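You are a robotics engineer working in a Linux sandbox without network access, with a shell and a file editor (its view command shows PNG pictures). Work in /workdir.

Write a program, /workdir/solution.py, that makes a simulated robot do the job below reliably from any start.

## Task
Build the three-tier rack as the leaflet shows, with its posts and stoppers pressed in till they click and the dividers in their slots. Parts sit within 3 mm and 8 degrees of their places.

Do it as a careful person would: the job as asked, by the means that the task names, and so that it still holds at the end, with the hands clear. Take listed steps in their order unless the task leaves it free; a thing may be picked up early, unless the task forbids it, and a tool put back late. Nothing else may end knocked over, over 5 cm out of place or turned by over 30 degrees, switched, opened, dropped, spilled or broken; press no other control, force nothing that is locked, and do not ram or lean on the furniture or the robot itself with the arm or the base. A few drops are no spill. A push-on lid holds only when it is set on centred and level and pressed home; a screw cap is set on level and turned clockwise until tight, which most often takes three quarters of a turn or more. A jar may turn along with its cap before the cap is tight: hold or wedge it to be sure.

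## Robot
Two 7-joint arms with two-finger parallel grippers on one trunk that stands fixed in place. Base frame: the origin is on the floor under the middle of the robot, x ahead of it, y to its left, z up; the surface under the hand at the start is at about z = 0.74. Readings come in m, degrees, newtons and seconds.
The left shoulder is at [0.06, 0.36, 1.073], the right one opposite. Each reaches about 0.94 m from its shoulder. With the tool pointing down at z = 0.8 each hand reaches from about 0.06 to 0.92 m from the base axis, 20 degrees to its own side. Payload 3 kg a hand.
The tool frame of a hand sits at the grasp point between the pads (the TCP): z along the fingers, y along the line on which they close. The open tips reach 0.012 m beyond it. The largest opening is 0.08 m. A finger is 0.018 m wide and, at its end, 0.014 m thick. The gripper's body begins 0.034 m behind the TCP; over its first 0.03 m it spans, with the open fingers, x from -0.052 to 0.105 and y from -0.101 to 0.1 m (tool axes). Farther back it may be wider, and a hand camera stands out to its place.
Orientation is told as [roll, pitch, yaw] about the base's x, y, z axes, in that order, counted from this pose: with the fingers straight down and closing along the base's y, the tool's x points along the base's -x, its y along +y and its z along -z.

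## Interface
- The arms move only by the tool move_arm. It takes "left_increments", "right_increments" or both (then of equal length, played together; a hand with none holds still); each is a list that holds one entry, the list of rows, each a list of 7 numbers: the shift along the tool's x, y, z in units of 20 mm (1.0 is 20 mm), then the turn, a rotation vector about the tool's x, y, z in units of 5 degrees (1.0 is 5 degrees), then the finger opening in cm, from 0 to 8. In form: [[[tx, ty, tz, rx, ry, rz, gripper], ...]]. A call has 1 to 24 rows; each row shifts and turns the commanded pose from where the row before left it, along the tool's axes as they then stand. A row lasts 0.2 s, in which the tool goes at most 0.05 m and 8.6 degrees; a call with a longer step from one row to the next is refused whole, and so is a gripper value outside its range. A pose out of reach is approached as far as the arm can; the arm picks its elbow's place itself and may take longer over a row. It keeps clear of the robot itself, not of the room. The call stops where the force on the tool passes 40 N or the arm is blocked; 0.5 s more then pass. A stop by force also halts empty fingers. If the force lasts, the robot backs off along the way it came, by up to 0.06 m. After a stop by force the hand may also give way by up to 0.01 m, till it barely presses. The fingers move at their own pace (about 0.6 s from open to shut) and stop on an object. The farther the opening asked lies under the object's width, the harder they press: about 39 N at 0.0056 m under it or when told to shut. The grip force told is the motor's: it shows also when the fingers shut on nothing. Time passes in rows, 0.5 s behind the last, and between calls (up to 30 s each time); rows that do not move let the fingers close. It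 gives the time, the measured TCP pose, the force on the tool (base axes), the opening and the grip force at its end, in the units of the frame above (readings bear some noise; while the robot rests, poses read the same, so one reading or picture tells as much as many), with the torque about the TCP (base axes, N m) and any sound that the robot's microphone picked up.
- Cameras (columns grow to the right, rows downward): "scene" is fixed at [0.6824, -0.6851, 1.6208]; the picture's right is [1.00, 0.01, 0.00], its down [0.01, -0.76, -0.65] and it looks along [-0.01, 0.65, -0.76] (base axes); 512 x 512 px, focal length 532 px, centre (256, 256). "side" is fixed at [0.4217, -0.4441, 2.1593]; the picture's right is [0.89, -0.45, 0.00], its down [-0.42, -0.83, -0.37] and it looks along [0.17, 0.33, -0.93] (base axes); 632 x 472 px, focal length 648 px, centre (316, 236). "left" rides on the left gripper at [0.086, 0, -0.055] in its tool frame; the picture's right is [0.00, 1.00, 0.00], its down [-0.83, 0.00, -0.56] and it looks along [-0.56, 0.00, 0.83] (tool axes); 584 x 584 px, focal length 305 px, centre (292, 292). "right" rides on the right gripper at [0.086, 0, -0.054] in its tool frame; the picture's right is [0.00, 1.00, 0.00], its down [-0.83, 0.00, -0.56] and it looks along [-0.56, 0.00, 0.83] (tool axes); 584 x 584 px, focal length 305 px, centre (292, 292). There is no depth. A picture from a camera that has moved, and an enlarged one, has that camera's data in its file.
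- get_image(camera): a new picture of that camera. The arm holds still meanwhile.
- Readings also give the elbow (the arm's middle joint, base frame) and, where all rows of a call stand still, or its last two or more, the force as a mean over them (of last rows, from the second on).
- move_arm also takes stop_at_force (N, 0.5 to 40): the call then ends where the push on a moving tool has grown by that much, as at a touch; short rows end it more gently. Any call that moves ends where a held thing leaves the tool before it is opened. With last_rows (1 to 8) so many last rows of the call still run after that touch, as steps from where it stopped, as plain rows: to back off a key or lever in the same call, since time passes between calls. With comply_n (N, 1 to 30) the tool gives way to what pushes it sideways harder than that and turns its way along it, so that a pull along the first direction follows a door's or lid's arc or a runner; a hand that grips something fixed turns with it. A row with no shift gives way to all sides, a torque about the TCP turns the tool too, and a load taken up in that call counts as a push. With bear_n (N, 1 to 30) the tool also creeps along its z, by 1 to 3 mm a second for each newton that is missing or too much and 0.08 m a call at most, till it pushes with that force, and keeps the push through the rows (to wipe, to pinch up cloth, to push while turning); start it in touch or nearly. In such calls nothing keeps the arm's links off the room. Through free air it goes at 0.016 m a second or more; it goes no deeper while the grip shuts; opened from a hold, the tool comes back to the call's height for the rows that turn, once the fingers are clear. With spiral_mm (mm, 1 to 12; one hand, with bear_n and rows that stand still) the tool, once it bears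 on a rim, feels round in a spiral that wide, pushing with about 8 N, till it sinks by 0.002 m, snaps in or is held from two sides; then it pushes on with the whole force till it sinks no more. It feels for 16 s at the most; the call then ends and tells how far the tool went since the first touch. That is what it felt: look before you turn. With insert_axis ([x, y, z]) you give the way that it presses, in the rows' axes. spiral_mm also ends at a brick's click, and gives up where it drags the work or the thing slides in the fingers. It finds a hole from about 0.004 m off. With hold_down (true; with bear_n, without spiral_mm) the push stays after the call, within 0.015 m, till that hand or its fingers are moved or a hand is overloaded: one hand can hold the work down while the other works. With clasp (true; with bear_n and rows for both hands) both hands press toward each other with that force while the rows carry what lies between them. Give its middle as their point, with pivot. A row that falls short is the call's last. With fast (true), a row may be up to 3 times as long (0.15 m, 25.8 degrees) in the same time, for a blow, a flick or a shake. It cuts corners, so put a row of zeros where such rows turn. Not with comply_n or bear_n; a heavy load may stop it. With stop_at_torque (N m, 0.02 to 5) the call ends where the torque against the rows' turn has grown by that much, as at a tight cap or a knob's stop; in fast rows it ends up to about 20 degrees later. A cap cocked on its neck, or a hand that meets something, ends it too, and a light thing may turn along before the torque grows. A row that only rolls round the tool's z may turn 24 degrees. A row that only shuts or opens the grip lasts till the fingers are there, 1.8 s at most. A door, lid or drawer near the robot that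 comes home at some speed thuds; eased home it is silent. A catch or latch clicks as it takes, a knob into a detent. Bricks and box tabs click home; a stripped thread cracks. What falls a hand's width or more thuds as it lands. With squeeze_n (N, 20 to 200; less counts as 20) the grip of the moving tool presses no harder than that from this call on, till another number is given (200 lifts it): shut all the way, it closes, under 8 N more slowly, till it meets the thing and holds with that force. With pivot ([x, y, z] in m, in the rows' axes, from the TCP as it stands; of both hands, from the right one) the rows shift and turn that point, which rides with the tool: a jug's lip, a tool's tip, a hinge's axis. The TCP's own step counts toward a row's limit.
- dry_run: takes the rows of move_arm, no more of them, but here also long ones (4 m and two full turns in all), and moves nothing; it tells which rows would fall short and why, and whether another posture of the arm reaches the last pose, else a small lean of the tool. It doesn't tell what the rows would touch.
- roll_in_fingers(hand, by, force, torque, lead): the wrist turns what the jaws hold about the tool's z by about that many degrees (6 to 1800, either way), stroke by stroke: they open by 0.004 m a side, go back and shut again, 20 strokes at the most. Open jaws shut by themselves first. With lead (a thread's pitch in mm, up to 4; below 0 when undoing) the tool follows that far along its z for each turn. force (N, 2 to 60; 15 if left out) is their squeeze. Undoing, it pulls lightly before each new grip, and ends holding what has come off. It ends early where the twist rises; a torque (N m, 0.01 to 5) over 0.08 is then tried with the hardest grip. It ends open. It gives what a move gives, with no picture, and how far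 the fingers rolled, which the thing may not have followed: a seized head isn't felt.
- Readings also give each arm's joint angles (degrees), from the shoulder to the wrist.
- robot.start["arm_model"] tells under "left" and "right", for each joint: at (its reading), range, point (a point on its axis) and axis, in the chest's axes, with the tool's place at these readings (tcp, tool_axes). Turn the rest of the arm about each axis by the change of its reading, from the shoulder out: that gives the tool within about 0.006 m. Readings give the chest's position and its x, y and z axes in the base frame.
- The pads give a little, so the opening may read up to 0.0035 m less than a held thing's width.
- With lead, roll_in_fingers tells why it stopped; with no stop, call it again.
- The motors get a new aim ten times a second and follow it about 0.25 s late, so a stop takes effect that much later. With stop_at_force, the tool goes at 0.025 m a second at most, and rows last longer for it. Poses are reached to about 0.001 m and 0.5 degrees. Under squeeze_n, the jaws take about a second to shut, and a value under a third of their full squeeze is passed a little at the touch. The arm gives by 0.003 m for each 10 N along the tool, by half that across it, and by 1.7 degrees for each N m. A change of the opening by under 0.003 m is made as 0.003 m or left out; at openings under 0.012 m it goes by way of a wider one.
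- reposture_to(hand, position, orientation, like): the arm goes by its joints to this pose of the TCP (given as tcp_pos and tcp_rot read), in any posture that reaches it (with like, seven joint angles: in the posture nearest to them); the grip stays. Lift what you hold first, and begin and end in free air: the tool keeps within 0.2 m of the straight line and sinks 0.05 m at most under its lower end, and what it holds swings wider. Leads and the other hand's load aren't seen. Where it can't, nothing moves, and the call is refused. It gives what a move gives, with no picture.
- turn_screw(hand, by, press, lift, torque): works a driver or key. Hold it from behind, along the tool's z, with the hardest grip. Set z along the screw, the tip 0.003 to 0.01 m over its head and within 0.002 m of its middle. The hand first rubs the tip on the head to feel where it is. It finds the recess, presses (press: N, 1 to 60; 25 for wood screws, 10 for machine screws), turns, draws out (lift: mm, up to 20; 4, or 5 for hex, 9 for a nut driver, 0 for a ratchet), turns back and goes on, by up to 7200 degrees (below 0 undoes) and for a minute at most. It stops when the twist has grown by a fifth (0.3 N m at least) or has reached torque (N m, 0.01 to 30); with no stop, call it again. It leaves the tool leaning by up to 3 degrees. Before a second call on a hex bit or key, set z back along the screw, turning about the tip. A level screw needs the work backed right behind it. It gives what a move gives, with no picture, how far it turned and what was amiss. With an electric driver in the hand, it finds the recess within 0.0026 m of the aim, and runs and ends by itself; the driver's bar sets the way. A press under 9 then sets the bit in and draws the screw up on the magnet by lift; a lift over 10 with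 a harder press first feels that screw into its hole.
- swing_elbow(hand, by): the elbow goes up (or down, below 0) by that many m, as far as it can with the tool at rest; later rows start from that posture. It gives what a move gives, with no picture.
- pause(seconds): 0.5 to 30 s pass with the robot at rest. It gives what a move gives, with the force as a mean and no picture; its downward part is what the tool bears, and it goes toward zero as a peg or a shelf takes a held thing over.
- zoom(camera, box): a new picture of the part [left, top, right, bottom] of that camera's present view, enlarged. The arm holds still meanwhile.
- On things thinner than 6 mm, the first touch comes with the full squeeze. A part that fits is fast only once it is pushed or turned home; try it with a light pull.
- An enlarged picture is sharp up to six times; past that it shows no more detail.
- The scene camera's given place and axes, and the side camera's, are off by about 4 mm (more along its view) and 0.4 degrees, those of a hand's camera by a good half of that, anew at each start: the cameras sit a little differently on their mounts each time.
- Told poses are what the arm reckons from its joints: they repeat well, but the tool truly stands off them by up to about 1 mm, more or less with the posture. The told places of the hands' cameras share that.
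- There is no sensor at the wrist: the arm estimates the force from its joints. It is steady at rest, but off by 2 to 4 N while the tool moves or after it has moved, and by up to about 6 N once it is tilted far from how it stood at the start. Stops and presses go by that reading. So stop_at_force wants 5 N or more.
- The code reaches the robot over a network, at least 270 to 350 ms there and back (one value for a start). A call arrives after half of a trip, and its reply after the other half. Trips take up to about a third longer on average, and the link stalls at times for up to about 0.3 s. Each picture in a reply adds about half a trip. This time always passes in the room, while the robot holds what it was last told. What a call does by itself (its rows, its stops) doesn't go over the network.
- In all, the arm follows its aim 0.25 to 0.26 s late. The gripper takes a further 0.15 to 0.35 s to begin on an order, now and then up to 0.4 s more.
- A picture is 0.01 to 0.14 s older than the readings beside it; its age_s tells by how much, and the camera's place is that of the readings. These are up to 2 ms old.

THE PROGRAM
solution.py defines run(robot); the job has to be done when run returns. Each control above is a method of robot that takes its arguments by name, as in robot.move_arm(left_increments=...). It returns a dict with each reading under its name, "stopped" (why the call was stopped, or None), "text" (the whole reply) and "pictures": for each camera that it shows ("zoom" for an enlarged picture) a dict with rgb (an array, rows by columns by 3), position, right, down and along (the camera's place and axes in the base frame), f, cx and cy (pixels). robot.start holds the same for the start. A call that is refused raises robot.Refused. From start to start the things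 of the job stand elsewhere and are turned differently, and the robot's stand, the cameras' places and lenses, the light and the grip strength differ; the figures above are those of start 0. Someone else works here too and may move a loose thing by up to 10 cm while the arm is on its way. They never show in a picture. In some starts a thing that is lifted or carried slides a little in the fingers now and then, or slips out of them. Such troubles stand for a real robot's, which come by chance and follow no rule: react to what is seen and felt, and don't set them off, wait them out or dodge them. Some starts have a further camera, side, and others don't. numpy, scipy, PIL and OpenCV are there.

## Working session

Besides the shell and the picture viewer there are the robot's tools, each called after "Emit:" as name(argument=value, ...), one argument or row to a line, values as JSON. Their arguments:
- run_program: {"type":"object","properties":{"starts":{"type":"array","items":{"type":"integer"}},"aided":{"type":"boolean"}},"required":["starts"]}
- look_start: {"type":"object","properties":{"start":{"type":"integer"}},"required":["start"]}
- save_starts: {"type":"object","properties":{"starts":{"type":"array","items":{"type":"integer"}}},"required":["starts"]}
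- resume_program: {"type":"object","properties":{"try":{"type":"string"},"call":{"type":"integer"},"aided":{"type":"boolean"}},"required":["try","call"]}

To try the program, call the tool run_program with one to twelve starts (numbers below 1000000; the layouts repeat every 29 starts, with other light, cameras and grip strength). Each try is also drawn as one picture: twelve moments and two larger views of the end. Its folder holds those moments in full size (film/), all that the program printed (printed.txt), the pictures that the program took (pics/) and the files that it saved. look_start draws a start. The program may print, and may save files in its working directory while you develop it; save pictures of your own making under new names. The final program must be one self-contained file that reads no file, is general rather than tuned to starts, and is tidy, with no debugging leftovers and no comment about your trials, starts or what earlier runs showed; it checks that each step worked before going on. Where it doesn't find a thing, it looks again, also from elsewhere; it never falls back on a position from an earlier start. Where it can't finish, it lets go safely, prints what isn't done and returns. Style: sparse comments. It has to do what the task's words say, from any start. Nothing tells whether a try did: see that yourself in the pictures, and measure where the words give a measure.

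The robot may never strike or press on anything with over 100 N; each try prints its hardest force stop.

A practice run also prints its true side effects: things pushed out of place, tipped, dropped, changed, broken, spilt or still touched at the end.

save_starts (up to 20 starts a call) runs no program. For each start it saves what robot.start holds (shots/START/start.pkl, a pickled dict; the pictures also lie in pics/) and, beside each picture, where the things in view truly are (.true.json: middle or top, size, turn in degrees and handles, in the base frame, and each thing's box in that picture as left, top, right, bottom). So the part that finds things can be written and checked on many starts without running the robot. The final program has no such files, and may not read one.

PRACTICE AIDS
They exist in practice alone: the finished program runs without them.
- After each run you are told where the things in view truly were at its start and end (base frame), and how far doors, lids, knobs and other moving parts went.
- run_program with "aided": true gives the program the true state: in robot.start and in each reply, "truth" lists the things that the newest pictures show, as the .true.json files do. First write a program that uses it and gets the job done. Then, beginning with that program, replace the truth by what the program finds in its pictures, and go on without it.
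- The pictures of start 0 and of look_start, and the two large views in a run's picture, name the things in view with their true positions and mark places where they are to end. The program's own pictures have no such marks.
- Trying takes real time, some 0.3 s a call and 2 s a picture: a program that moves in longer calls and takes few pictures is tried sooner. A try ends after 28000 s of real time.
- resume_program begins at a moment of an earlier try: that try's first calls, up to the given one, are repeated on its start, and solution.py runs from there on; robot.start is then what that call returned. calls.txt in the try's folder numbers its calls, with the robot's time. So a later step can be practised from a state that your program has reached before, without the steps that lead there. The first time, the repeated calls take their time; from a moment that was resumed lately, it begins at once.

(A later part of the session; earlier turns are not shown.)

```bash
cd /workdir && cat src/20_vision* && cat t_plan.py
```

```text
def ramp(value, zero, one):
    return np.clip((value - zero) / (one - zero), 0, 1)


def sample(image, pixels):
    """Bilinear values at picture coordinates, shaped (rows, columns, 2)."""
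    at = (pixels - 0.5).astype(np.float32)
    return cv2.remap(image, at[..., 0], at[..., 1], cv2.INTER_LINEAR, borderMode=cv2.BORDER_REPLICATE)


def nudge(frame, twist):
    """The motion by a small shift and turn given in the axes of a frame."""
    origin, axes = frame[:3, 3], frame[:3, :3]
    turn = spin(axes @ twist[3:])
    return pose(origin + axes @ twist[:3] - turn @ origin, turn)


def spread(shift, turn):
    return np.concatenate([np.broadcast_to(shift, 3) * MM, np.broadcast_to(turn, 3) * DEG])


def camera_pose(picture):
    axes = np.column_stack([picture['right'], picture['down'], picture['along']])
    return pose(picture['position'], Rotation.from_matrix(axes).as_matrix())


class Eye:
    """A hand camera's mounting error and colour cast."""

    def __init__(self):
        self.trim = np.eye(4)
        self.woods = []


class Shot:
    def __init__(self, picture, eye, hands, wood=None):
        self.eye, self.hands = eye, hands
        self.told = camera_pose(picture)
        self.drift = np.eye(4)
        self.f = picture['f']
        self.centre = np.array([picture['cx'], picture['cy']], float)
        self.rgb = cv2.GaussianBlur(np.asarray(picture['rgb'], np.float32), (0, 0), 0.7)
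        self.size = np.array(self.rgb.shape[1::-1])
        self.wood = self.find_wood() if wood is None else wood
        self.maps = {}

    @property
    def pose(self):
        return self.told @ self.eye.trim @ self.drift

    def project(self, points):
        local = apply(inverse(self.pose), points)
        depth = local[..., 2]
        return self.centre + self.f * local[..., :2] / np.maximum(depth, 1e-3)[..., None], depth

    def rays(self, pixels):
        local = np.concatenate([(pixels - self.centre) / self.f, np.ones_like(pixels[..., :1])], -1)
        return unit(local) @ self.pose[:3, :3].T

    def within(self, pixels, margin=3):
        return ((pixels > margin) & (pixels < self.size - margin)).all(-1)

    def chroma(self, rgb):
        red, green, blue = np.moveaxis(np.log(rgb + 4), -1, 0)
        return red - green, blue - green, rgb[..., 1]

    def find_wood(self):
        """The table's colour, which serves as the white balance."""
        u, v, light = self.chroma(self.rgb[::4, ::4])
        wood = (u > 0.03) & (u < 0.38) & (v < -0.15) & (v > -0.6) & (light > 35) & (light < 215)
        if wood.mean() > 0.04:
            self.eye.woods.append([np.median(channel[wood]) for channel in (u, v, light)])
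        if not self.eye.woods:
            return np.array([0.19, -0.32, 100.0])
        return (np.median(self.eye.woods, axis=0) + self.eye.woods[-1]) / 2

    def likeness(self, colour):
        """How much each pixel looks like this colour, from 0 to 1."""
        if colour not in self.maps:
            u, v, light = self.chroma(self.rgb)
            u, v, light = u - self.wood[0] + 0.18, v - self.wood[1] - 0.28, light / self.wood[2]
            if colour == 'white':
                warm = (u - v) / 0.46
                value = (ramp(warm, 0.80, 0.35) * ramp(warm, -0.65, -0.35)
                         * ramp(np.abs(u + 0.63 * v), 0.26, 0.13) * ramp(light, 0.38, 0.62))
            elif colour == 'wood':
                value = ramp(u - v, 0.05, 0.2) * ramp(light, 0.3, 0.5)
            elif colour == 'lavender':
                value = ramp(v, 0.06, 0.22) * ramp(v, 0.85, 0.65) * ramp(u, 0.26, 0.12) * ramp(u, -0.45, -0.25)
                value = value * ramp(light, 0.15, 0.3)
            elif colour == 'pink':
                value = ramp(u + 0.63 * v, 0.12, 0.32) * ramp(u, 0.12, 0.26) * ramp(v, -0.2, -0.08)
                value = value * ramp(light, 0.1, 0.2)
            elif colour == 'teal':
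                value = ramp(u, -0.2, -0.5) * ramp(v, 0.55, 0.35) * ramp(v, -0.45, -0.25)
            else:
                value = ramp(v + 1.2 * u, -0.24, -0.48) * ramp(u, -0.12, 0.02)
            self.maps[colour] = value.astype(np.float32)
        return self.maps[colour]

    def cast(self, rays, frame, solids):
        back = inverse(frame)
        origin, local = apply(back, self.pose[:3, 3]), rays @ back[:3, :3].T
        return np.min([solid.entry(origin, local) for solid in solids], axis=0)

    def free_range(self, scene, colour):
        """How far the view is open at every third pixel, which is not at all toward known things of this colour."""
        pixels = np.moveaxis(np.indices(self.size[::-1] // 3 + 1)[::-1], 0, -1) * 3 + 1.5
        rays = self.rays(pixels.reshape(-1, 2))
        reach, blind = np.full(len(rays), np.inf), np.zeros(len(rays), bool)
        for thing in scene:
            hit = self.cast(rays, thing.pose, thing.solids)
            blind, reach = np.where(hit < reach, thing.colour == colour, blind), np.minimum(reach, hit)
        for frame, solids in self.hands:
            blind |= np.isfinite(self.cast(rays, frame, solids))
        blind = ndimage.binary_dilation(blind.reshape(pixels.shape[:2]))
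        return np.where(blind, 0, reach.reshape(blind.shape))

    def cover(self, bodies, grow=0):
        """The pixels that these posed solids take up."""
        mask = np.zeros(self.size[::-1], np.uint8)
        for frame, solids in bodies:
            for solid in solids:
                local = apply(inverse(self.pose) @ frame, solid.points)
                front, behind = local[local[:, 2] > 0.004], local[local[:, 2] <= 0.004]
                if len(front):
                    cuts = [a + (b - a) * (a[2] - 0.004) / (a[2] - b[2]) for a in front[:8] for b in behind[:8]]
                    local = np.vstack([front, *cuts])
                    pixels = np.clip(self.centre + self.f * local[:, :2] / local[:, 2:], -20000, 20000)
                    cv2.fillConvexPoly(mask, cv2.convexHull(pixels.astype(np.int32)), 1)
        if grow:
            mask = cv2.dilate(mask, np.ones((2 * grow + 1, 2 * grow + 1), np.uint8))
        return mask

    def outline(self, thing, scene, faint=False):
        """Points on the thing's silhouette that should show, with their pixels and outward normals."""
        points, normals = [], []
        for solid in thing.solids:
            corners = apply(thing.pose, solid.points)
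            pixels, depth = self.project(corners)
            if depth.min() < 0.02 or (pixels.max(0) < 0).any() or (pixels.min(0) > self.size).any():
                continue
            a = cv2.convexHull(pixels.astype(np.float32), returnPoints=False).ravel()
            b = np.roll(a, -1)
            run = pixels[b] - pixels[a]
            length = np.linalg.norm(run, axis=1)
            ends = np.cumsum(length)
            stops = np.arange(1.0, ends[-1], max(3.0, 1.5 * MM * self.f / depth.mean()))
            side = np.searchsorted(ends, stops)
            part = (1 - (ends[side] - stops) / length[side])[:, None]
            normal = unit(run[side])[:, ::-1] * (1, -1)
            outward = np.sign(((pixels[a[side]] - pixels[a].mean(0)) * normal).sum(1))
            points.append(corners[a[side]] * (1 - part) + corners[b[side]] * part)
            normals.append(normal * outward[:, None])
        if not points:
            return np.zeros((0, 3)), np.zeros((0, 2)), np.zeros((0, 2))
        points, normals = np.vstack(points), np.vstack(normals)
        pixels, depth = self.project(points)
        keep = self.within(pixels, 6)
        points, normals, pixels, depth = points[keep], normals[keep], pixels[keep], depth[keep]
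        outside = self.rays(pixels + normals * np.maximum(2, MM * self.f / depth)[:, None])
        direct = self.rays(pixels)
        distance = np.linalg.norm(points - self.pose[:3, 3], axis=1)
        clear = np.ones(len(points), bool)
        for other in scene:
            hit = self.cast(outside, other.pose, other.solids)
            blends = other is thing or (other.colour == thing.colour and not faint)
            clear &= np.isinf(hit) if blends else hit > distance + 4 * MM * (other.colour == thing.colour)
            if other is not thing:
                clear &= self.cast(direct, other.pose, other.solids) > distance - MM
        for frame, solids in self.hands:
            clear &= np.isinf(self.cast(outside, frame, solids)) & (self.cast(direct, frame, solids) > distance)
        return points[clear], pixels[clear], normals[clear]

    def edges(self, thing, scene, span, faint=False):
        """How far the seen edge lies outside the expected one in m, and how that changes as each point moves."""
        faint = faint and thing.colour == 'white'
        points, pixels, normals = self.outline(thing, scene, faint)
        if not len(points):
            return points, points, np.zeros(0), np.zeros(0)
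        local = apply(inverse(self.pose), points)
        grain = local[:, 2] / self.f
        step = np.maximum(span / grain, 2.5) / 10
        ticks = np.arange(-16, 17)
        line = pixels[:, None] + normals[:, None] * (step[:, None] * ticks)[..., None]
        total = np.cumsum(sample(self.likeness(thing.colour), line), axis=1)
        at = np.arange(6, 27)
        inside = (total[:, at - 1] - total[:, at - 5]) / 4
        drop = inside - (total[:, at + 6] - total[:, at]) / 6
        if faint:
            u, v, light = self.chroma(sample(self.rgb, line))
            tone = np.cumsum(np.dstack([3 * u, 3 * v, np.log(light + 4)]), axis=1)
            jump = np.linalg.norm(tone[:, at - 1] - tone[:, at - 4] - tone[:, at + 3] + tone[:, at], axis=2) / 3
            drop = np.maximum(drop, 0.7 * ramp(inside, 0.2, 0.6) * jump / (jump + 0.2))
        best = np.argmax(drop * (1 - 0.002 * ticks[at] ** 2), axis=1)
        found = (drop[np.arange(len(best)), best] > 0.3) & (best > 0) & (best < 20)
        offset = ticks[at][best] * step

        fine = np.maximum(0.5, step / 2)[:, None] * np.arange(-6, 7)
        line = pixels[:, None] + normals[:, None] * (offset[:, None] + fine)[..., None]
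        change = np.diff(sample(self.rgb, line) ** 1.5, axis=1)
        way = unit(change[:, 2:-2].sum(1))
        slope = (change * way[:, None]).sum(2)
        slope = np.maximum(slope - 0.4 * slope[:, 2:-2].max(1, keepdims=True), 0) + 1e-6
        offset = offset + (slope * (fine[:, 1:] + fine[:, :-1]) / 2).sum(1) / slope.sum(1)

        across = np.column_stack([normals, -(normals * local[:, :2]).sum(1) / local[:, 2]]) @ self.pose[:3, :3].T
        return points, across, np.where(found, offset * grain, np.nan), grain


class Loose:
    """Things that a fit may move as one, about a frame and within a prior spread."""

    def __init__(self, things, frame, sigma):
        self.things, self.frame, self.sigma = things, frame, sigma


def fit(shots, scene, groups, spans=(6, 3, 1.5), drifts=None, trim=None, faint=False):
    """Lays the outlines of the groups on the pictures. Gives each thing's count of points and the share that fit."""
    drifts = drifts or {}
    eyes = list({id(shot.eye): shot.eye for shot in shots}.values()) if trim is not None else []
    owners = [*groups, *drifts, *eyes]
    column = {id(owner): 6 * k for k, owner in enumerate(owners)}
    sigma = np.concatenate([group.sigma for group in groups] + list(drifts.values()) + [trim] * len(eyes))
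    sigma = np.maximum(sigma, 1e-7)
    total = np.zeros(len(sigma))

    def lever(points, across, frame):
        return np.hstack([across @ frame[:3, :3], np.cross(points - frame[:3, 3], across) @ frame[:3, :3]])

    for span in spans:
        blocks, tally = [], {thing: [0, 0] for group in groups for thing in group.things}
        for shot, group in itertools.product(shots, groups):
            for thing in group.things:
                points, across, offset, grain = shot.edges(thing, scene, span * MM, faint)
                tally[thing][0] += len(offset)
                found = np.isfinite(offset)
                if found.sum() < 4:
                    continue
                points, across = points[found], across[found]
                rows = np.zeros((len(points), len(sigma)))
                rows[:, column[id(group)]:][:, :6] = lever(points, across, group.frame)
                for owner in (shot, shot.eye):
                    if id(owner) in column:
                        rows[:, column[id(owner)]:][:, :6] = -lever(points, across, shot.pose)
                noise = np.hypot(0.12 * MM, 0.35 * grain[found])
                blocks.append((thing, rows * sigma, offset[found], noise, min(1.0, 25 / len(points))))
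        if not blocks:
            break
        rows, offset, noise = (np.concatenate([entry[k] for entry in blocks]) for k in (1, 2, 3))
        share = np.concatenate([np.full(len(entry[2]), entry[4]) for entry in blocks])
        move = np.zeros(len(sigma))
        for width in (0.6, 0.3, 0.15, 0.08):
            scale = np.maximum(width * span * MM, 2 * noise)
            weight = share / noise ** 2 / (1 + ((offset - rows @ move) / scale) ** 2) ** 2
            move = np.linalg.solve(rows.T @ (rows * weight[:, None]) + np.eye(len(sigma)),
                                   rows.T @ (offset * weight) - total)
        total += move
        for thing, rows, offset, noise, _ in blocks:
            tally[thing][1] += int((np.abs(offset - rows @ move) < 0.3 * MM + 2 * noise).sum())
        for owner, twist in zip(owners, (move * sigma).reshape(-1, 6)):
            if isinstance(owner, Loose):
                motion = nudge(owner.frame, twist)
                owner.frame = pose(apply(motion, owner.frame[:3, 3]), owner.frame[:3, :3])
                for thing in owner.things:
                    thing.pose = motion @ thing.pose
            elif isinstance(owner, Shot):
                owner.drift = owner.drift @ nudge(np.eye(4), twist)
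            else:
                owner.trim = owner.trim @ nudge(np.eye(4), twist)
    return {thing: (seen, good / max(seen, 1)) for thing, (seen, good) in tally.items()}
# planning only: teleports things
import sys,time,pickle,os
from dev import *
os.makedirs(f'/tmp/w{os.getpid()}',exist_ok=True); os.chdir(f'/tmp/w{os.getpid()}')
G=src(); globals().update(G)
class Rb:
    def __init__(s,n): s.start=pickle.load(open(f'/workdir/shots/{n}/start.pkl','rb'))
B=pickle.load(open('/tmp/benches.pkl','rb'))
class J(Job):
    def pick(s,p):
        a=p.arm; a.stance=p.pick; a.tool=frames(p.pick)[0]
        if not p.goals and lean(p.thing.pose)>30:
            be=heading(-p.thing.pose[:3,2]); turn=wrap(p.pick[3]-be,180)
            p.thing.pose=lying('stopper',p.thing.middle,be+turn*(abs(turn)<50)).pose
        a.take(p.thing); return p
    def lay(s,p,goals): s.put(p,goals,None)
    def place(s,p,tier): s.put(p,p.goals,tier)
    def put(s,p,goals,tier):
        stn,goal=s.aim(p,goals); p.arm.held=None
        if p.thing.kind=='stopper' or not tier or p.cost>(3.5 if p.thing.kind=='post' else 2): s.out.append(f"{p.thing.kind[0]}{'' if tier else '*'}{p.arm.side[0].upper()}{p.cost:.1f}({p.pick[5]:.0f},{stn[5]:.0f})")
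        else: s.out.append('.')
        p.thing.pose,p.thing.tray=goal,tier
    def survey(s): pass
    def travel(s,*a): pass
    def search(s,*a): pass
    def recover(s): raise GiveUp('trouble')
for n in map(int,sys.argv[1:]) if sys.argv[1:] else range(29):
    j=J(Rb(n)); b=j.bench; j.out=[]; t0=time.time()
    if n in B:
        th,kit,leaf,b.bare=B[n]; b.things=[Thing(*t) for t in th]; b.find_kit()
    else:
        b.things=true_things(G,n); b.find_kit(); leaf=b.kit.pose@flat(.345,0,-.009)
        loc=(FLOOR-b.kit.pose[:2,3])@b.kit.pose[:2,:2]; b.bare=(loc[...,0]>-.08)&(abs(loc[...,1])<.42)
        for t in truth(n):
            if 'stopper' in t['name'] and t['tilt']>45: b.things.append(lying('stopper',np.array(t['centre']),t['yaw']))
        for h in STOPPER_HOLES[:b.missing('stopper')]: b.things.append(Thing('stopper','white',b.kit.pose@flat(*h,HOLDER-PEG-BOARD)))
    b.leaflet=Thing('tray','white',leaf); b.leaflet.solids=[LEAFLET]
    try: j.build()
    except GiveUp as e: j.out.append('FAIL')
    print(n,f'{time.time()-t0:.0f}s',*j.out,flush=True)
```

```bash
cd /workdir && cat src/30_bench* src/40_arm*
```

```text
CELL = 0.002
CORNER = np.array([0.34, -0.76])
CELLS = (400, 740)
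FLOOR = CORNER + CELL * np.moveaxis(np.indices(CELLS), 0, -1)
FIXTURES = [block((-34, 285), (-390, 390), (-9, 0)), block((-21, 21), (-105, 105), (0, 15.5)),
            block((-21, 76), (178, 375), (0, 15.5)), block((-32, 106), (-366, -170), (0, 15.5))]
POST_HOLES = [(x, y) for x in (0.0, 0.055) for y in (0.199, 0.251, 0.303, 0.355)]
DIVIDER_HOLES = [(0.037, y) for y in (-0.190, -0.242, -0.294, -0.346)]
STOPPER_HOLES = [(0.0, y) for y in (-0.084, -0.028, 0.028, 0.084)]
COUNTS = {'tray': 3, 'post': 8, 'divider': 4, 'stopper': 4}
RADIUS = {'post': 0.009, 'stopper': 0.011}
LEAFLET = Solid([(up * 0.5 + back, across, up * 0.866) for up in (0, 0.297) for across in (-0.21, 0.21)
                 for back in (0, 0.004)])


def cell_of(points):
    index = np.rint((points[..., :2] - CORNER) / CELL).astype(int)
    return np.clip(index[..., 0], 0, CELLS[0] - 1), np.clip(index[..., 1], 0, CELLS[1] - 1)


def disc(radius):
    size = 2 * int(round(radius / CELL)) + 1
    return cv2.getStructuringElement(cv2.MORPH_ELLIPSE, (size, size))


def chart(shots, colour, heights, hidden=()):
    """A map from above of where the colour shows at all of these heights."""
    total, count = np.zeros(CELLS), np.full(CELLS, 1e-3)
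    for shot in shots:
        blind = shot.cover(shot.hands + [(thing.pose, thing.solids) for thing in hidden], 3)
        value, weight = 1.0, 1.0
        for height in heights:
            pixels, depth = shot.project(np.dstack([FLOOR, np.full(CELLS, height)]))
            pixels = np.clip(pixels, -10, 3000)
            value = np.minimum(value, sample(shot.likeness(colour), pixels))
            weight = weight * (shot.within(pixels) & (depth > 0.04) & (sample(blind, pixels) == 0))
        above = max(shot.pose[2, 3] - heights[0], 0.01)
        weight = weight * above / (above ** 2 + ((FLOOR - shot.pose[:2, 3]) ** 2).sum(-1))
        total += weight * value
        count += weight
    return (total / count).astype(np.float32)


def peaks(image, length, width, margin, turns, count, least):
    """The places (x, y, yaw) where a rectangle of this size stands out on a chart."""
    reach = int((np.hypot(length, width) / 2 + 2 * margin) / CELL) + 1
    x, y = (np.indices((2 * reach + 1,) * 2) - reach) * CELL
    best, angle, shapes = np.full(CELLS, -1.0), np.zeros(CELLS, int), []
    for k in range(turns):
        cos, sin = np.cos(np.pi * k / turns), np.sin(np.pi * k / turns)
        gap = np.maximum(np.abs(x * cos + y * sin) - length / 2, np.abs(y * cos - x * sin) - width / 2)
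        inside, ring = gap <= 1e-6, (gap > 0.4 * margin) & (gap <= 1.4 * margin)
        score = cv2.filter2D(image, -1, (inside / inside.sum() - ring / ring.sum()).astype(np.float32))
        angle[score > best], best = k, np.maximum(best, score)
        shapes.append(gap <= min(width / 2 + 0.006, 0.012) + 0.004)
    best = np.pad(best, reach, constant_values=-1)
    found = []
    while len(found) < count and best.max() > least:
        i, j = np.array(np.unravel_index(best.argmax(), best.shape)) - reach
        found.append((*FLOOR[i, j], 180 * angle[i, j] / turns))
        best[i:i + 2 * reach + 1, j:j + 2 * reach + 1][shapes[angle[i, j]]] = -1
    return found


def level_trays(shots, colour, height):
    image = cv2.morphologyEx(chart(shots, colour, (height + 0.005, height + 0.036)), cv2.MORPH_CLOSE, disc(0.006))
    return [Thing('tray', colour, flat(x, y, height, yaw)) for x, y, yaw in peaks(image, 0.186, 0.126, 0.012, 45, 1, 0.25)]


def centred(kind, colour, middle, turn):
    thing = Thing(kind, colour, pose(turn=turn))
    thing.pose[:3, 3] = middle - thing.middle
    return thing


def lying(kind, middle, bearing, tipped=90):
    """A post or stopper on its side, with its lower peg pointing to the bearing."""
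    return centred(kind, 'white', middle, spin(UP * bearing * DEG) @ spin([0, -tipped * DEG, 0]))


def readings(kind, colour, clump):
    """The ways in which a part could lie to make up a clump of points."""
    middle = (clump.min(0) + clump.max(0) + 2 * clump.mean(0)) / 4
    long, _, thin = np.linalg.svd(clump - middle, full_matrices=False)[2]
    if kind == 'stopper':
        return [lying(kind, middle, bearing) for bearing in range(0, 360, 45)] + [lying(kind, middle, 0, 0)]
    if kind == 'post':
        return [lying(kind, middle, heading(-axis), np.arccos(axis[2]) / DEG) for axis in (long, -long, UP)]
    level, thin = square(long, UP), thin * np.sign(thin[2])
    if kind == 'tray':
        axes = [(level, np.cross(UP, level)), (long, np.cross(thin, long))]
    else:
        axes = [(level, np.cross(UP, level)), (level, UP), (long, thin), (long, square(UP, long))]
    turns = [np.column_stack([x, y, np.cross(x, y)]) for x, y in axes]
    return [centred(kind, colour, middle, turn if turn[2, 2] > -0.01 else turn * (-1, 1, -1)) for turn in turns]


def resting(thing, shift=8.0, rise=0.3, tilt=0.05):
    """How a thing that stands or lies somewhere may differ from its supposed pose."""
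    if thing.kind not in RADIUS:
        return Loose([thing], pose(thing.middle), spread((shift, shift, rise), (tilt, tilt, shift)))
    if thing.upright:
        return Loose([thing], pose(thing.pose[:3, 3]), spread((shift, shift, rise), (tilt, tilt, 0)))
    frame = flat(*thing.middle, heading(thing.pose[:3, 2]))
    return Loose([thing], frame, spread((shift, shift, rise), (0, 10 * tilt, 4 * shift)))


class Bench:
    """What is known of the things on the table."""

    def __init__(self):
        self.things = []
        self.kit = self.leaflet = None
        self.bare = np.zeros(CELLS, bool)
        self.doubts = []

    @property
    def scene(self):
        return self.things + [thing for thing in (self.kit, self.leaflet) if thing]

    def loose(self, kind):
        return [thing for thing in self.things if thing.kind == kind and thing.tray is None]

    def tray(self, colour):
        return next((thing for thing in self.things if thing.kind == 'tray' and thing.colour == colour), None)

    def load(self, tray):
        return [thing for thing in self.things if thing.tray is tray]

    def heights(self, things):
        top = np.full(CELLS, TABLE, np.float32)
        if self.leaflet:
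            back, across = np.moveaxis((FLOOR - self.leaflet.pose[:2, 3]) @ self.leaflet.pose[:2, :2], -1, 0)
            top += np.clip(1.75 * back, 0, 0.265) * (np.abs(across) < 0.215)
        for thing in things + ([self.kit] if self.kit else []):
            for solid in thing.solids:
                corners = apply(thing.pose, solid.points)
                outline = cv2.convexHull(np.rint((corners[:, 1::-1] - CORNER[::-1]) / CELL * 8).astype(np.int32))
                patch = cv2.fillConvexPoly(np.zeros(CELLS, np.uint8), outline, 1, shift=3)
                np.maximum(top, corners[:, 2].max(), out=top, where=patch > 0)
        return top

    def ground(self, x, y):
        if self.kit is None:
            return BOARD
        local = apply(inverse(self.kit.pose), (x, y, BOARD))[:2]
        return max([TABLE] + [BOARD + solid.points[:, 2].max() for solid in FIXTURES
                              if (np.abs(local - solid.middle[:2]) < np.ptp(solid.points, axis=0)[:2] / 2).all()])

    def best_of(self, shots, guesses, instead=None, **freedom):
        """Fits each guess and gives the best with its score."""
        results, scene = [], [thing for thing in self.scene if thing is not instead]
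        for thing in guesses:
            near = sorted((shot for shot in shots if len(shot.outline(thing, scene + [thing])[0]) > 8),
                          key=lambda shot: np.linalg.norm(shot.pose[:3, 3] - thing.middle))[:5]
            seen, share = fit(near, scene + [thing], [resting(thing, **freedom)], (9, 5, 3, 2))[thing]
            results.append((thing, share * seen / (seen + 8)))
        return max(results, key=lambda result: result[1])

    def admit(self, shots, guesses, least, **freedom):
        thing, score = self.best_of(shots, guesses, **freedom)
        if score > least and not self.taken(*thing.middle[:2], thing.kind):
            self.things.append(thing)

    def confirm(self, shots, thing):
        """Corrects the pose of a loose thing. Tells whether it is still there."""
        guesses, freedom = [Thing(thing.kind, thing.colour, thing.pose)], {}
        if thing.kind in RADIUS and not thing.upright:
            bearings = heading(-thing.pose[:3, 2]) + np.arange(0, 360, 60 if thing.kind == 'stopper' else 180)
            guesses += [lying(thing.kind, thing.middle, bearing) for bearing in bearings]
            freedom = dict(rise=1, tilt=0.2)
        found, score = self.best_of(shots, guesses, thing, **freedom)
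        note(f'   confirm {thing} {score:.2f} moved', mm(found.middle - thing.middle), 'lean', round(lean(found.pose)), 'turn', round(wrap(heading(found.pose[:3, 1]) - heading(thing.pose[:3, 1])), 1))  #D
        if score > 0.45:
            self.move(thing, found.pose)
        return score > 0.45

    def stack(self, thing):
        """A thing with all that it carries."""
        return [thing] + [upper for part in self.load(thing) for upper in self.stack(part)]

    def move(self, thing, frame):
        motion = frame @ inverse(thing.pose)
        for part in self.stack(thing):
            moved = motion @ part.pose
            part.pose = pose(moved[:3, 3], Rotation.from_matrix(moved[:3, :3]).as_matrix())

    def missing(self, kind):
        return COUNTS[kind] - sum(thing.kind == kind for thing in self.things)

    def find_trays(self, shots, least=0.5):
        for colour in TRAYS:
            if self.tray(colour) is None:
                for guess in level_trays(shots, colour, BOARD):
                    self.admit(shots, [guess], least)

    def find_rack(self, shots, tier):
        """Follows the rack, by its top tier, to where it stands now."""
        base, former = self.tray(TRAYS[0]), tier.pose
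        for guess in level_trays(shots, tier.colour, former[2, 3]):
            yaw = heading(former[:3, 0])
            frame = flat(*guess.pose[:3, 3], yaw + wrap(heading(guess.pose[:3, 0]) - yaw, 180))
            self.move(base, frame @ inverse(former) @ base.pose)
            group = Loose(self.stack(base), frame, spread((8, 8, 0), (0, 0, 8)))
            if fit(shots, self.scene, [group], (9, 5, 3, 2))[tier][1] < 0.45:
                self.move(base, former @ inverse(tier.pose) @ base.pose)
        note('   rack moved', twist(inverse(former) @ tier.pose))  #D

    def free_holes(self, kind):
        """The poses in which a part of this kind could stand in its holder."""
        level = 0.0 if kind == 'divider' else HOLDER - PEG - BOARD
        holes = {'post': POST_HOLES, 'divider': DIVIDER_HOLES, 'stopper': STOPPER_HOLES}.get(kind, [])
        return [frame for frame in (self.kit.pose @ flat(x, y, level) for x, y in holes)
                if not self.taken(*frame[:2, 3], kind)]

    def find_standing(self, shots):
        if self.missing('divider'):
            image = chart(shots, 'yellow', (HOLDER + 0.005, BOARD + 0.037))
            for x, y, yaw in peaks(image, 0.115, 0.003, 0.008, 60, 6, 0.25):
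                if self.missing('divider') and not self.taken(x, y, 'divider'):
                    self.admit(shots, [Thing('divider', 'yellow', flat(x, y, BOARD, yaw))], 0.4)
        if self.missing('post'):
            image = chart(shots, 'white', (0.79, 0.805, 0.82, 0.835))
            for x, y, _ in peaks(image, 0.01, 0.01, 0.01, 1, 14, 0.25):
                if self.missing('post') and not self.taken(x, y, 'post'):
                    self.admit(shots, [Thing('post', 'white', flat(x, y, HOLDER - PEG))], 0.45)

    def taken(self, x, y, kind):
        return any(np.linalg.norm(thing.middle[:2] - (x, y)) < 0.014 for thing in self.loose(kind))

    def find_kit(self):
        """Places the board, the holders and the strip by the posts and dividers that stand in them."""
        seen = [np.array([thing.middle[:2] for thing in self.loose(kind)]) for kind in ('post', 'divider')]
        if not all(len(points) for points in seen):
            return
        holes, points = np.array(POST_HOLES + DIVIDER_HOLES), np.vstack(seen)
        best = None
        for a, b in itertools.product(POST_HOLES, DIVIDER_HOLES):
            yaw = heading(seen[0][0] - seen[1][0]) - heading(np.subtract(a, b))
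            turn = spin(UP * yaw * DEG)[:2, :2]
            shift = seen[0][0] - turn @ a
            gaps = np.linalg.norm((holes @ turn.T + shift)[:, None] - points, axis=2).min(0)
            misfit = np.minimum(gaps, 0.02).sum()
            if best is None or misfit < best[0]:
                best = misfit, flat(*shift, BOARD, yaw)
        self.kit = Thing('tray', 'wood', best[1])
        self.kit.solids = FIXTURES

    def find_leaflet(self, shots):
        image = cv2.morphologyEx(chart(shots, 'white', (TABLE,), self.things), cv2.MORPH_CLOSE, disc(0.03))
        image[np.abs(FLOOR[..., 1] - self.kit.pose[1, 3]) > 0.38] = 0
        image[FLOOR[..., 0] < self.kit.pose[0, 3] + 0.25] = 0
        for x, y, yaw in sorted(peaks(image, 0.42, 0.04, 0.015, 60, 3, 0.1)):
            leaflet = Thing('tray', 'white', flat(x, y, TABLE, wrap(yaw - 90, 180)) @ pose((-0.022, 0, 0)))
            leaflet.solids = [LEAFLET]
            if fit(shots, self.scene + [leaflet], [resting(leaflet, 10)], (25, 12, 6, 3))[leaflet][1] > 0.2:
                self.leaflet = leaflet
                return

    def find_table(self, shots):
        seen = (chart(shots, 'wood', (TABLE,), self.things) > 0.5).astype(np.uint8)
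        self.bare = cv2.morphologyEx(seen, cv2.MORPH_CLOSE, disc(0.02)) > 0

    def find_stoppers(self, shots):
        if not self.missing('stopper'):
            return
        hidden = [thing for thing in self.scene if thing is not self.kit]
        image = np.max([chart(shots, 'white', (z,), hidden) for z in (0.752, 0.761, 0.773)], axis=0)
        local = (FLOOR - self.kit.pose[:2, 3]) @ self.kit.pose[:2, :2]
        near = (np.abs(local[..., 0] - 0.16) < 0.27) & (np.abs(local[..., 1]) < 0.45)
        spots = [(x, y) for x, y, _ in peaks(image, 0.016, 0.016, 0.012, 1, 30, 0.2) if near[cell_of(np.array([x, y]))]]
        for x, y in spots[:self.missing('stopper') + 3] * 2:
            if self.missing('stopper') and not self.taken(x, y, 'stopper'):
                levels = {self.ground(x + a, y + b) for a, b in itertools.product((-0.008, 0.008), repeat=2)}
                guesses = [lying('stopper', (x, y, level + RADIUS['stopper']), bearing)
                           for level in levels for bearing in range(0, 360, 60)]
                guesses += [Thing('stopper', 'white', hole) for hole in self.free_holes('stopper')
                            if np.linalg.norm(hole[:2, 3] - (x, y)) < 0.02]
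                self.admit(shots, guesses, 0.5, rise=3, tilt=1)
        self.doubts += [spot for spot in spots if not self.taken(*spot, 'stopper')][:3]

    def clumps(self, shots, colour):
< truncated lines 285-309 >
...length=1)
        return [points[keep][labels == k] for k in np.argsort(-sizes) if sizes[k] > 12]

    def find_strays(self, shots):
        """Looks for the missing parts in any place and attitude."""
        wanted = [('tray', colour) for colour in TRAYS if self.tray(colour) is None]
        wanted += [(kind, colour) for kind, colour in (('divider', 'yellow'), ('post', 'white'), ('stopper', 'white'))
                   if self.missing(kind)]
        for kind, colour in wanted:
            results = []
            for clump in self.clumps(shots, colour)[:1 if kind == 'tray' else 5]:
                thing, _ = self.best_of(shots, readings(kind, colour, clump), rise=6, tilt=5)
                results.append(self.best_of(shots, [thing], rise=6, tilt=5))
                note('   stray', kind, len(clump), clump.mean(0), mm(np.ptp(clump, axis=0)), f'{results[-1][1]:.2f}', thing.middle, 'lean', round(lean(thing.pose)))  #D
            for thing, score in sorted(results, key=lambda result: -result[1]):
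                if score < 0.5:
                    self.doubts.append(thing.middle[:2])
                elif self.missing(kind) and not self.taken(*thing.middle[:2], kind):
                    self.things.append(thing)


BALLS = MM * np.array([(0, -35, -5, 32), (0, 35, -5, 32), (0, -70, -70, 48), (0, 0, -70, 55), (0, 70, -70, 48),
                       (85, 0, -72, 38), (0, 0, -140, 80), (0, 0, -210, 70)])


class Trouble(Exception):
    """A step went wrong and may be tried again."""


def frames(stances):
    """A stance is x, y, z, yaw, roll and pitch, which tips the hand about its closing axis."""
    stances = np.atleast_2d(stances)
    result = np.tile(np.eye(4), (len(stances), 1, 1))
    result[:, :3, :3] = Rotation.from_euler('ZXY', stances[:, 3:], degrees=True).as_matrix() @ DOWN
    result[:, :3, 3] = stances[:, :3]
    return result


def stance_of(tool, yaw):
    angles = Rotation.from_matrix(tool[..., :3, :3] @ DOWN).as_euler('ZXY', degrees=True)
    angles[..., 0] = yaw + wrap(angles[..., 0] - yaw)
    return np.concatenate([tool[..., :3, 3], angles], -1)


def raised(stance, height):
    return stance + np.array([0, 0, height, 0, 0, 0])


def paced(path, step, turn=7.5):
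    """Even steps along a path of stances."""
    path = np.asarray(path)
    moves = np.diff(path, axis=0)
    spans = np.maximum(np.linalg.norm(moves[:, :3], axis=1) / step, np.abs(moves[:, 3:]).sum(1) / turn)
    clock = np.concatenate([[0], np.cumsum(spans + 1e-9)])
    ticks = np.linspace(0, clock[-1], int(np.ceil(clock[-1])) + 1)
    return np.column_stack([np.interp(ticks, clock, values) for values in path.T])


def rows_along(path, opening):
    tools = frames(path)
    steps = np.linalg.inv(tools[:-1]) @ tools[1:]
    turns = Rotation.from_matrix(steps[:, :3, :3]).as_rotvec(degrees=True)
    return np.column_stack([steps[:, :3, 3] / 0.02, turns / 5, np.full(len(steps), opening * 100)]).tolist()


class Arm:
    def __init__(self, robot, side):
        start = robot.start
        self.robot, self.side, self.sign = robot, side, 1 if side == 'left' else -1
        chest = pose(start['chest position'], np.transpose(start['chest axes']))
        self.model = {key: np.array(value) for key, value in start['arm_model'][side].items()}
        self.shoulder = apply(chest, self.model['point'][0])
        self.other = self.held = self.hold = self.origin = self.dropped = None
        self.read(start)
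        self.stance = stance_of(self.tool, self.sign * self.joints[6] + heading(self.tool[:3, 3] - self.shoulder))
        self.opening, self.clearance = 0.08, 0.02
        self.parked = np.array([0.48, 0.58 * self.sign, 1.12, 0, 0, 0])
        self.clicked = False
        self.eye = Eye()
        self.lens = start['pictures'][side]
        self.mount = inverse(self.tool) @ camera_pose(self.lens)

    def read(self, reply):
        turn = Rotation.from_euler('xyz', reply[f'{self.side}_tcp_rot'], degrees=True).as_matrix() @ DOWN
        self.tool = pose(reply[f'{self.side}_tcp_pos'], turn)
        self.joints = np.array(reply[f'{self.side}_joint angles'])
        self.force = np.array(reply[f'{self.side}_force'])
        self.width = reply[f'{self.side}_grip_width']
        self.time = reply['t']  #D
        if self.held:
            self.held.pose = self.tool @ self.hold

    def follow(self, path, **options):
        """Plays a path that begins at the present stance. Gives the reason if it was stopped."""
        rows = rows_along(path, self.opening)
        spoil(self, rows, options)  #D
        for first in range(0, len(rows), 24):
            reply = self.robot.move_arm(**{f'{self.side}_increments': [rows[first:first + 24]]}, **options)
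            self.read(reply)
            self.other.read(reply)
            self.clicked |= any(word in reply['text'] for word in ('snap', 'click'))
            aim = path[min(first + 24, len(rows))]
            # The joints move in small steps, so only a part of a small error is taken up.
            share = 1 if reply['stopped'] or self.miss(aim) > 2.5 * MM else 0.35
            self.stance = aim + share * (stance_of(self.tool, aim[3]) - aim)
            note_reply(self, reply, aim, options)  #D
            self.check_grip('left the tool' in (reply['stopped'] or ''))
            self.other.check_grip()
            if reply['stopped']:
                return reply['stopped']
        return None

    def check_grip(self, gone=False):
        if self.held and not self.clicked and (gone or self.width < 1.2 * MM):
            self.dropped, self.held = self.held, None
            raise Trouble(f'the {self.dropped} slipped out')

    def line(self, goal, step=0.02, **options):
        return self.follow(paced([self.stance, goal], step), **options)

    def go(self, path):
        stopped = self.follow(path)
        if stopped:
            raise Trouble(f'the {self.side} arm was stopped: {stopped}')

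    def miss(self, goal):
        error = stance_of(self.tool, goal[3]) - goal
        return np.linalg.norm(error[:3]) + 0.06 * DEG * np.linalg.norm(error[3:])

    def settle(self, goal):
        for _ in range(3):
            self.go(paced([self.stance, goal], 0.012))
            if self.miss(goal) < 1.7 * MM:
                return
        if self.miss(goal) > 4 * MM:
            raise Trouble(f'the {self.side} arm falls short')

    def lower(self, depth, force, step):
        return self.line(raised(self.stance, -depth), step, stop_at_force=force)

    def ease(self):
        """Takes the push off what the hand has set down."""
        for _ in range(3):
            if self.force[2] > 6:
                self.line(raised(self.stance, (self.force[2] - 3) * 0.35 * MM))

    def grip(self, opening):
        self.opening = opening
        self.follow(np.array([self.stance, self.stance]))

    def take(self, thing, clearance):
        """Notes how a thing is held, and the opening that lets it go."""
        self.held, self.hold, self.clearance, self.clicked = thing, inverse(self.tool) @ thing.pose, clearance, False

    def release(self, opening):
        self.held = None
        self.grip(opening)

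    def linkage(self, joints):
        """The tool's pose in the chest's axes at these joint angles, and how it moves with each of them."""
        frame, axes = np.eye(4), []
        for angle, point, axis in zip(joints - self.model['at'], self.model['point'], self.model['axis']):
            axes.append((apply(frame, point), frame[:3, :3] @ axis))
            turn = spin(unit(axis) * angle * DEG)
            frame = frame @ pose(point - turn @ point, turn)
        tool = frame @ pose(self.model['tcp'], self.model['tool_axes'].T)
        return tool, np.array([[*np.cross(axis, tool[:3, 3] - point), *(0.15 * axis)] for point, axis in axes]).T

    def raise_elbow(self, slack):
        """Brings the elbow back on top, where the plans expect it. The tool may stray by the slack meanwhile."""
        if abs(self.joints[2]) < 14:
            return
        kept, joints, postures = self.linkage(self.joints)[0], self.joints.copy(), []

        def error(angles):
            tool = self.linkage(angles)[0]
            turn = Rotation.from_matrix(kept[:3, :3] @ tool[:3, :3].T).as_rotvec()
            return np.concatenate([kept[:3, 3] - tool[:3, 3], 0.15 * turn])

        for twist in np.linspace(joints[2], 0, int(abs(joints[2]) / 4) + 1)[1:]:
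            joints[2] = twist
            for _ in range(4):
                rates = self.linkage(joints)[1] * (np.arange(7) != 2)
                step = np.linalg.solve(rates.T @ rates + 1e-5 * np.eye(7), rates.T @ error(joints)) / DEG
                joints += np.clip(step, -10, 10)
            low, high = self.model['range'].T
            if np.linalg.norm(error(joints)) < 2 * MM and (joints > low + 6).all() and (joints < high - 6).all():
                postures.append(joints.copy())
        orientation = Rotation.from_matrix(frames(self.stance)[0, :3, :3] @ DOWN).as_euler('xyz', degrees=True)
        while postures and abs(self.joints[2] - postures[-1][2]) > 8:
            near = [k for k, like in enumerate(postures) if np.linalg.norm(error((self.joints + like) / 2)) < slack]
            if not near:
                return
            try:
                reply = self.robot.reposture_to(hand=self.side, position=self.stance[:3].tolist(),
                                                orientation=orientation.tolist(), like=postures[near[-1]].tolist())
            except self.robot.Refused as why:
                note('      refused', str(why)[:150])  #D
                return
            self.read(reply)
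            note_reply(self, reply, self.stance, 'elbow')  #D
            self.check_grip()
            postures = postures[near[-1] + 1:]

    def shot(self, about=None, size=None):
        """A picture from the hand camera, enlarged to show this size about a point if one is given."""
        if about is None:
            picture = self.robot.get_image(camera=self.side)['pictures'][self.side]
        else:
            x, y, depth = apply(inverse(self.tool @ self.mount), about)
            f, centre = self.lens['f'], np.array([self.lens['cx'], self.lens['cy']])
            half = int(np.clip(size / 2 * f / max(depth, 0.05), 50, centre.min() - 1))
            middle = np.clip(centre + f * np.array([x, y]) / max(depth, 0.05), half, 2 * centre - half).astype(int)
            box = [*(middle - half).tolist(), *(middle + half).tolist()]
            picture = self.robot.zoom(camera=self.side, box=box)['pictures']['zoom']
        return Shot(picture, self.eye, [(self.tool, fingers(self.width) + PALM),
                                        (self.other.tool, fingers(self.other.width) + PALM + WRIST)])

    def posture(self, stances):
        """Rough arm postures with the elbow up: stretch, wrist bend and twist, and the wrist's and elbow's places."""
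        stances = np.atleast_2d(stances)
        tools = frames(stances)
        pointing = tools[:, :3, 2]
        flange = tools[:, :3, 3] - 0.207 * pointing
        outward = square(flange - self.shoulder, pointing)
        stretch = np.linalg.norm(flange - 0.088 * outward - self.shoulder, axis=1)
        offset = outward
        for _ in range(3):
            wrist = flange - 0.088 * offset
            span = np.linalg.norm(wrist - self.shoulder, axis=1, keepdims=True)
            line = (wrist - self.shoulder) / span
            up = square(UP, line)
            along = np.minimum((span ** 2 + 0.3266 ** 2 - 0.3928 ** 2) / (2 * span), 0.3266)
            elbow = self.shoulder + along * line + np.sqrt(np.maximum(0.3266 ** 2 - along ** 2, 0)) * up
            forearm = unit(wrist - elbow)
            forearm = 0.978 * forearm - 0.21 * square(up, forearm)
            offset = unit(square(forearm, pointing) + 0.3 * outward)
        bend = np.arccos(np.clip((forearm * pointing).sum(1), -1, 1)) / DEG * np.sign((forearm * outward).sum(1))
        twist = np.arctan2(-(offset * tools[:, :3, 1]).sum(1), -(offset * tools[:, :3, 0]).sum(1)) / DEG
        wound = stances[:, 3] - heading(stances[:, :3] - self.shoulder)
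        return stretch, bend, self.sign * (wound + wrap(twist - wound)), wrist, elbow

    def unwound(self, stances):
        """The same poses with the yaw counted within the wrist's range."""
        middle = heading(stances[..., :3] - self.shoulder) - 45 * self.sign
        return np.concatenate([stances[..., :3], (middle + wrap(stances[..., 3] - middle))[..., None],
                               stances[..., 4:]], -1)

    def strain(self, stances, rise=0.0):
        """How awkward each stance is, infinite where it is out of reach."""
        stances = np.atleast_2d(stances)
        stretch, bend, twist, _, _ = self.posture(stances)
        stretch = np.maximum(stretch, self.posture(raised(stances, rise))[0] - 0.004)
        cost = ((np.maximum(stretch - 0.64, 0) / 0.06) ** 2 + 0.5 * (stances[:, 5] / 45) ** 2
                + 1.5 * (np.maximum(25 - bend, 0) / 25) ** 2 + 0.5 * ((twist + 30) / 160) ** 2)
        possible = (stretch < 0.706) & (bend > -20) & (np.abs(twist + 45) < 155) & (np.abs(stances[:, 5]) < 100)
        return np.where(possible, cost, np.inf)

    def aimed(self, point, yaw, pitch, distance, gaze=34):
        """The stance that shows a point at this angle from the fingers' direction."""
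        stance = np.array([0, 0, 0, yaw, 0, pitch], float)
        stance[:3] = point - apply(frames(stance)[0], self.mount[:3, 3] + distance * spin([0, -gaze * DEG, 0]) @ UP)
        return stance

    def bulk(self, stances):
        """Balls that cover the arm and what it holds."""
        balls = BALLS
        if self.held:
            cloud = apply(self.hold, CLOUDS[self.held.kind])
            balls = np.vstack([balls, np.pad(cloud[::len(cloud) // 30], ((0, 0), (0, 1)), constant_values=0.02)])
        hand = np.vstack([apply(tool, balls[:, :3]) for tool in frames(stances)])
        forearm = self.forearm(stances).reshape(-1, 3)
        radii = np.tile(balls[:, 3], len(hand) // len(balls))
        return np.vstack([hand, forearm]), np.concatenate([radii, np.full(len(forearm), 0.075)])

    def gap(self, stances):
        """How far these stances keep from the other arm."""
        (mine, my_radii), (its, its_radii) = self.bulk(stances), self.other.bulk(self.other.stance)
        return (np.linalg.norm(mine[:, None] - its, axis=2) - my_radii[:, None] - its_radii).min()

    def hides(self, points, cameras):
        """Which of these cameras the hand's body keeps from seeing all of the points."""
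        back, hidden = inverse(self.tool), np.zeros(len(cameras), bool)
        for point, solid in itertools.product(apply(back, points), PALM + WRIST):
            hidden |= np.isfinite(solid.entry(point, unit(apply(back, cameras) - point)))
        return hidden

    def forearm(self, stances):
        _, _, _, wrist, elbow = self.posture(stances)
        return wrist[:, None] + np.linspace(0, 1, 6)[:, None] * (elbow - wrist)[:, None]
```

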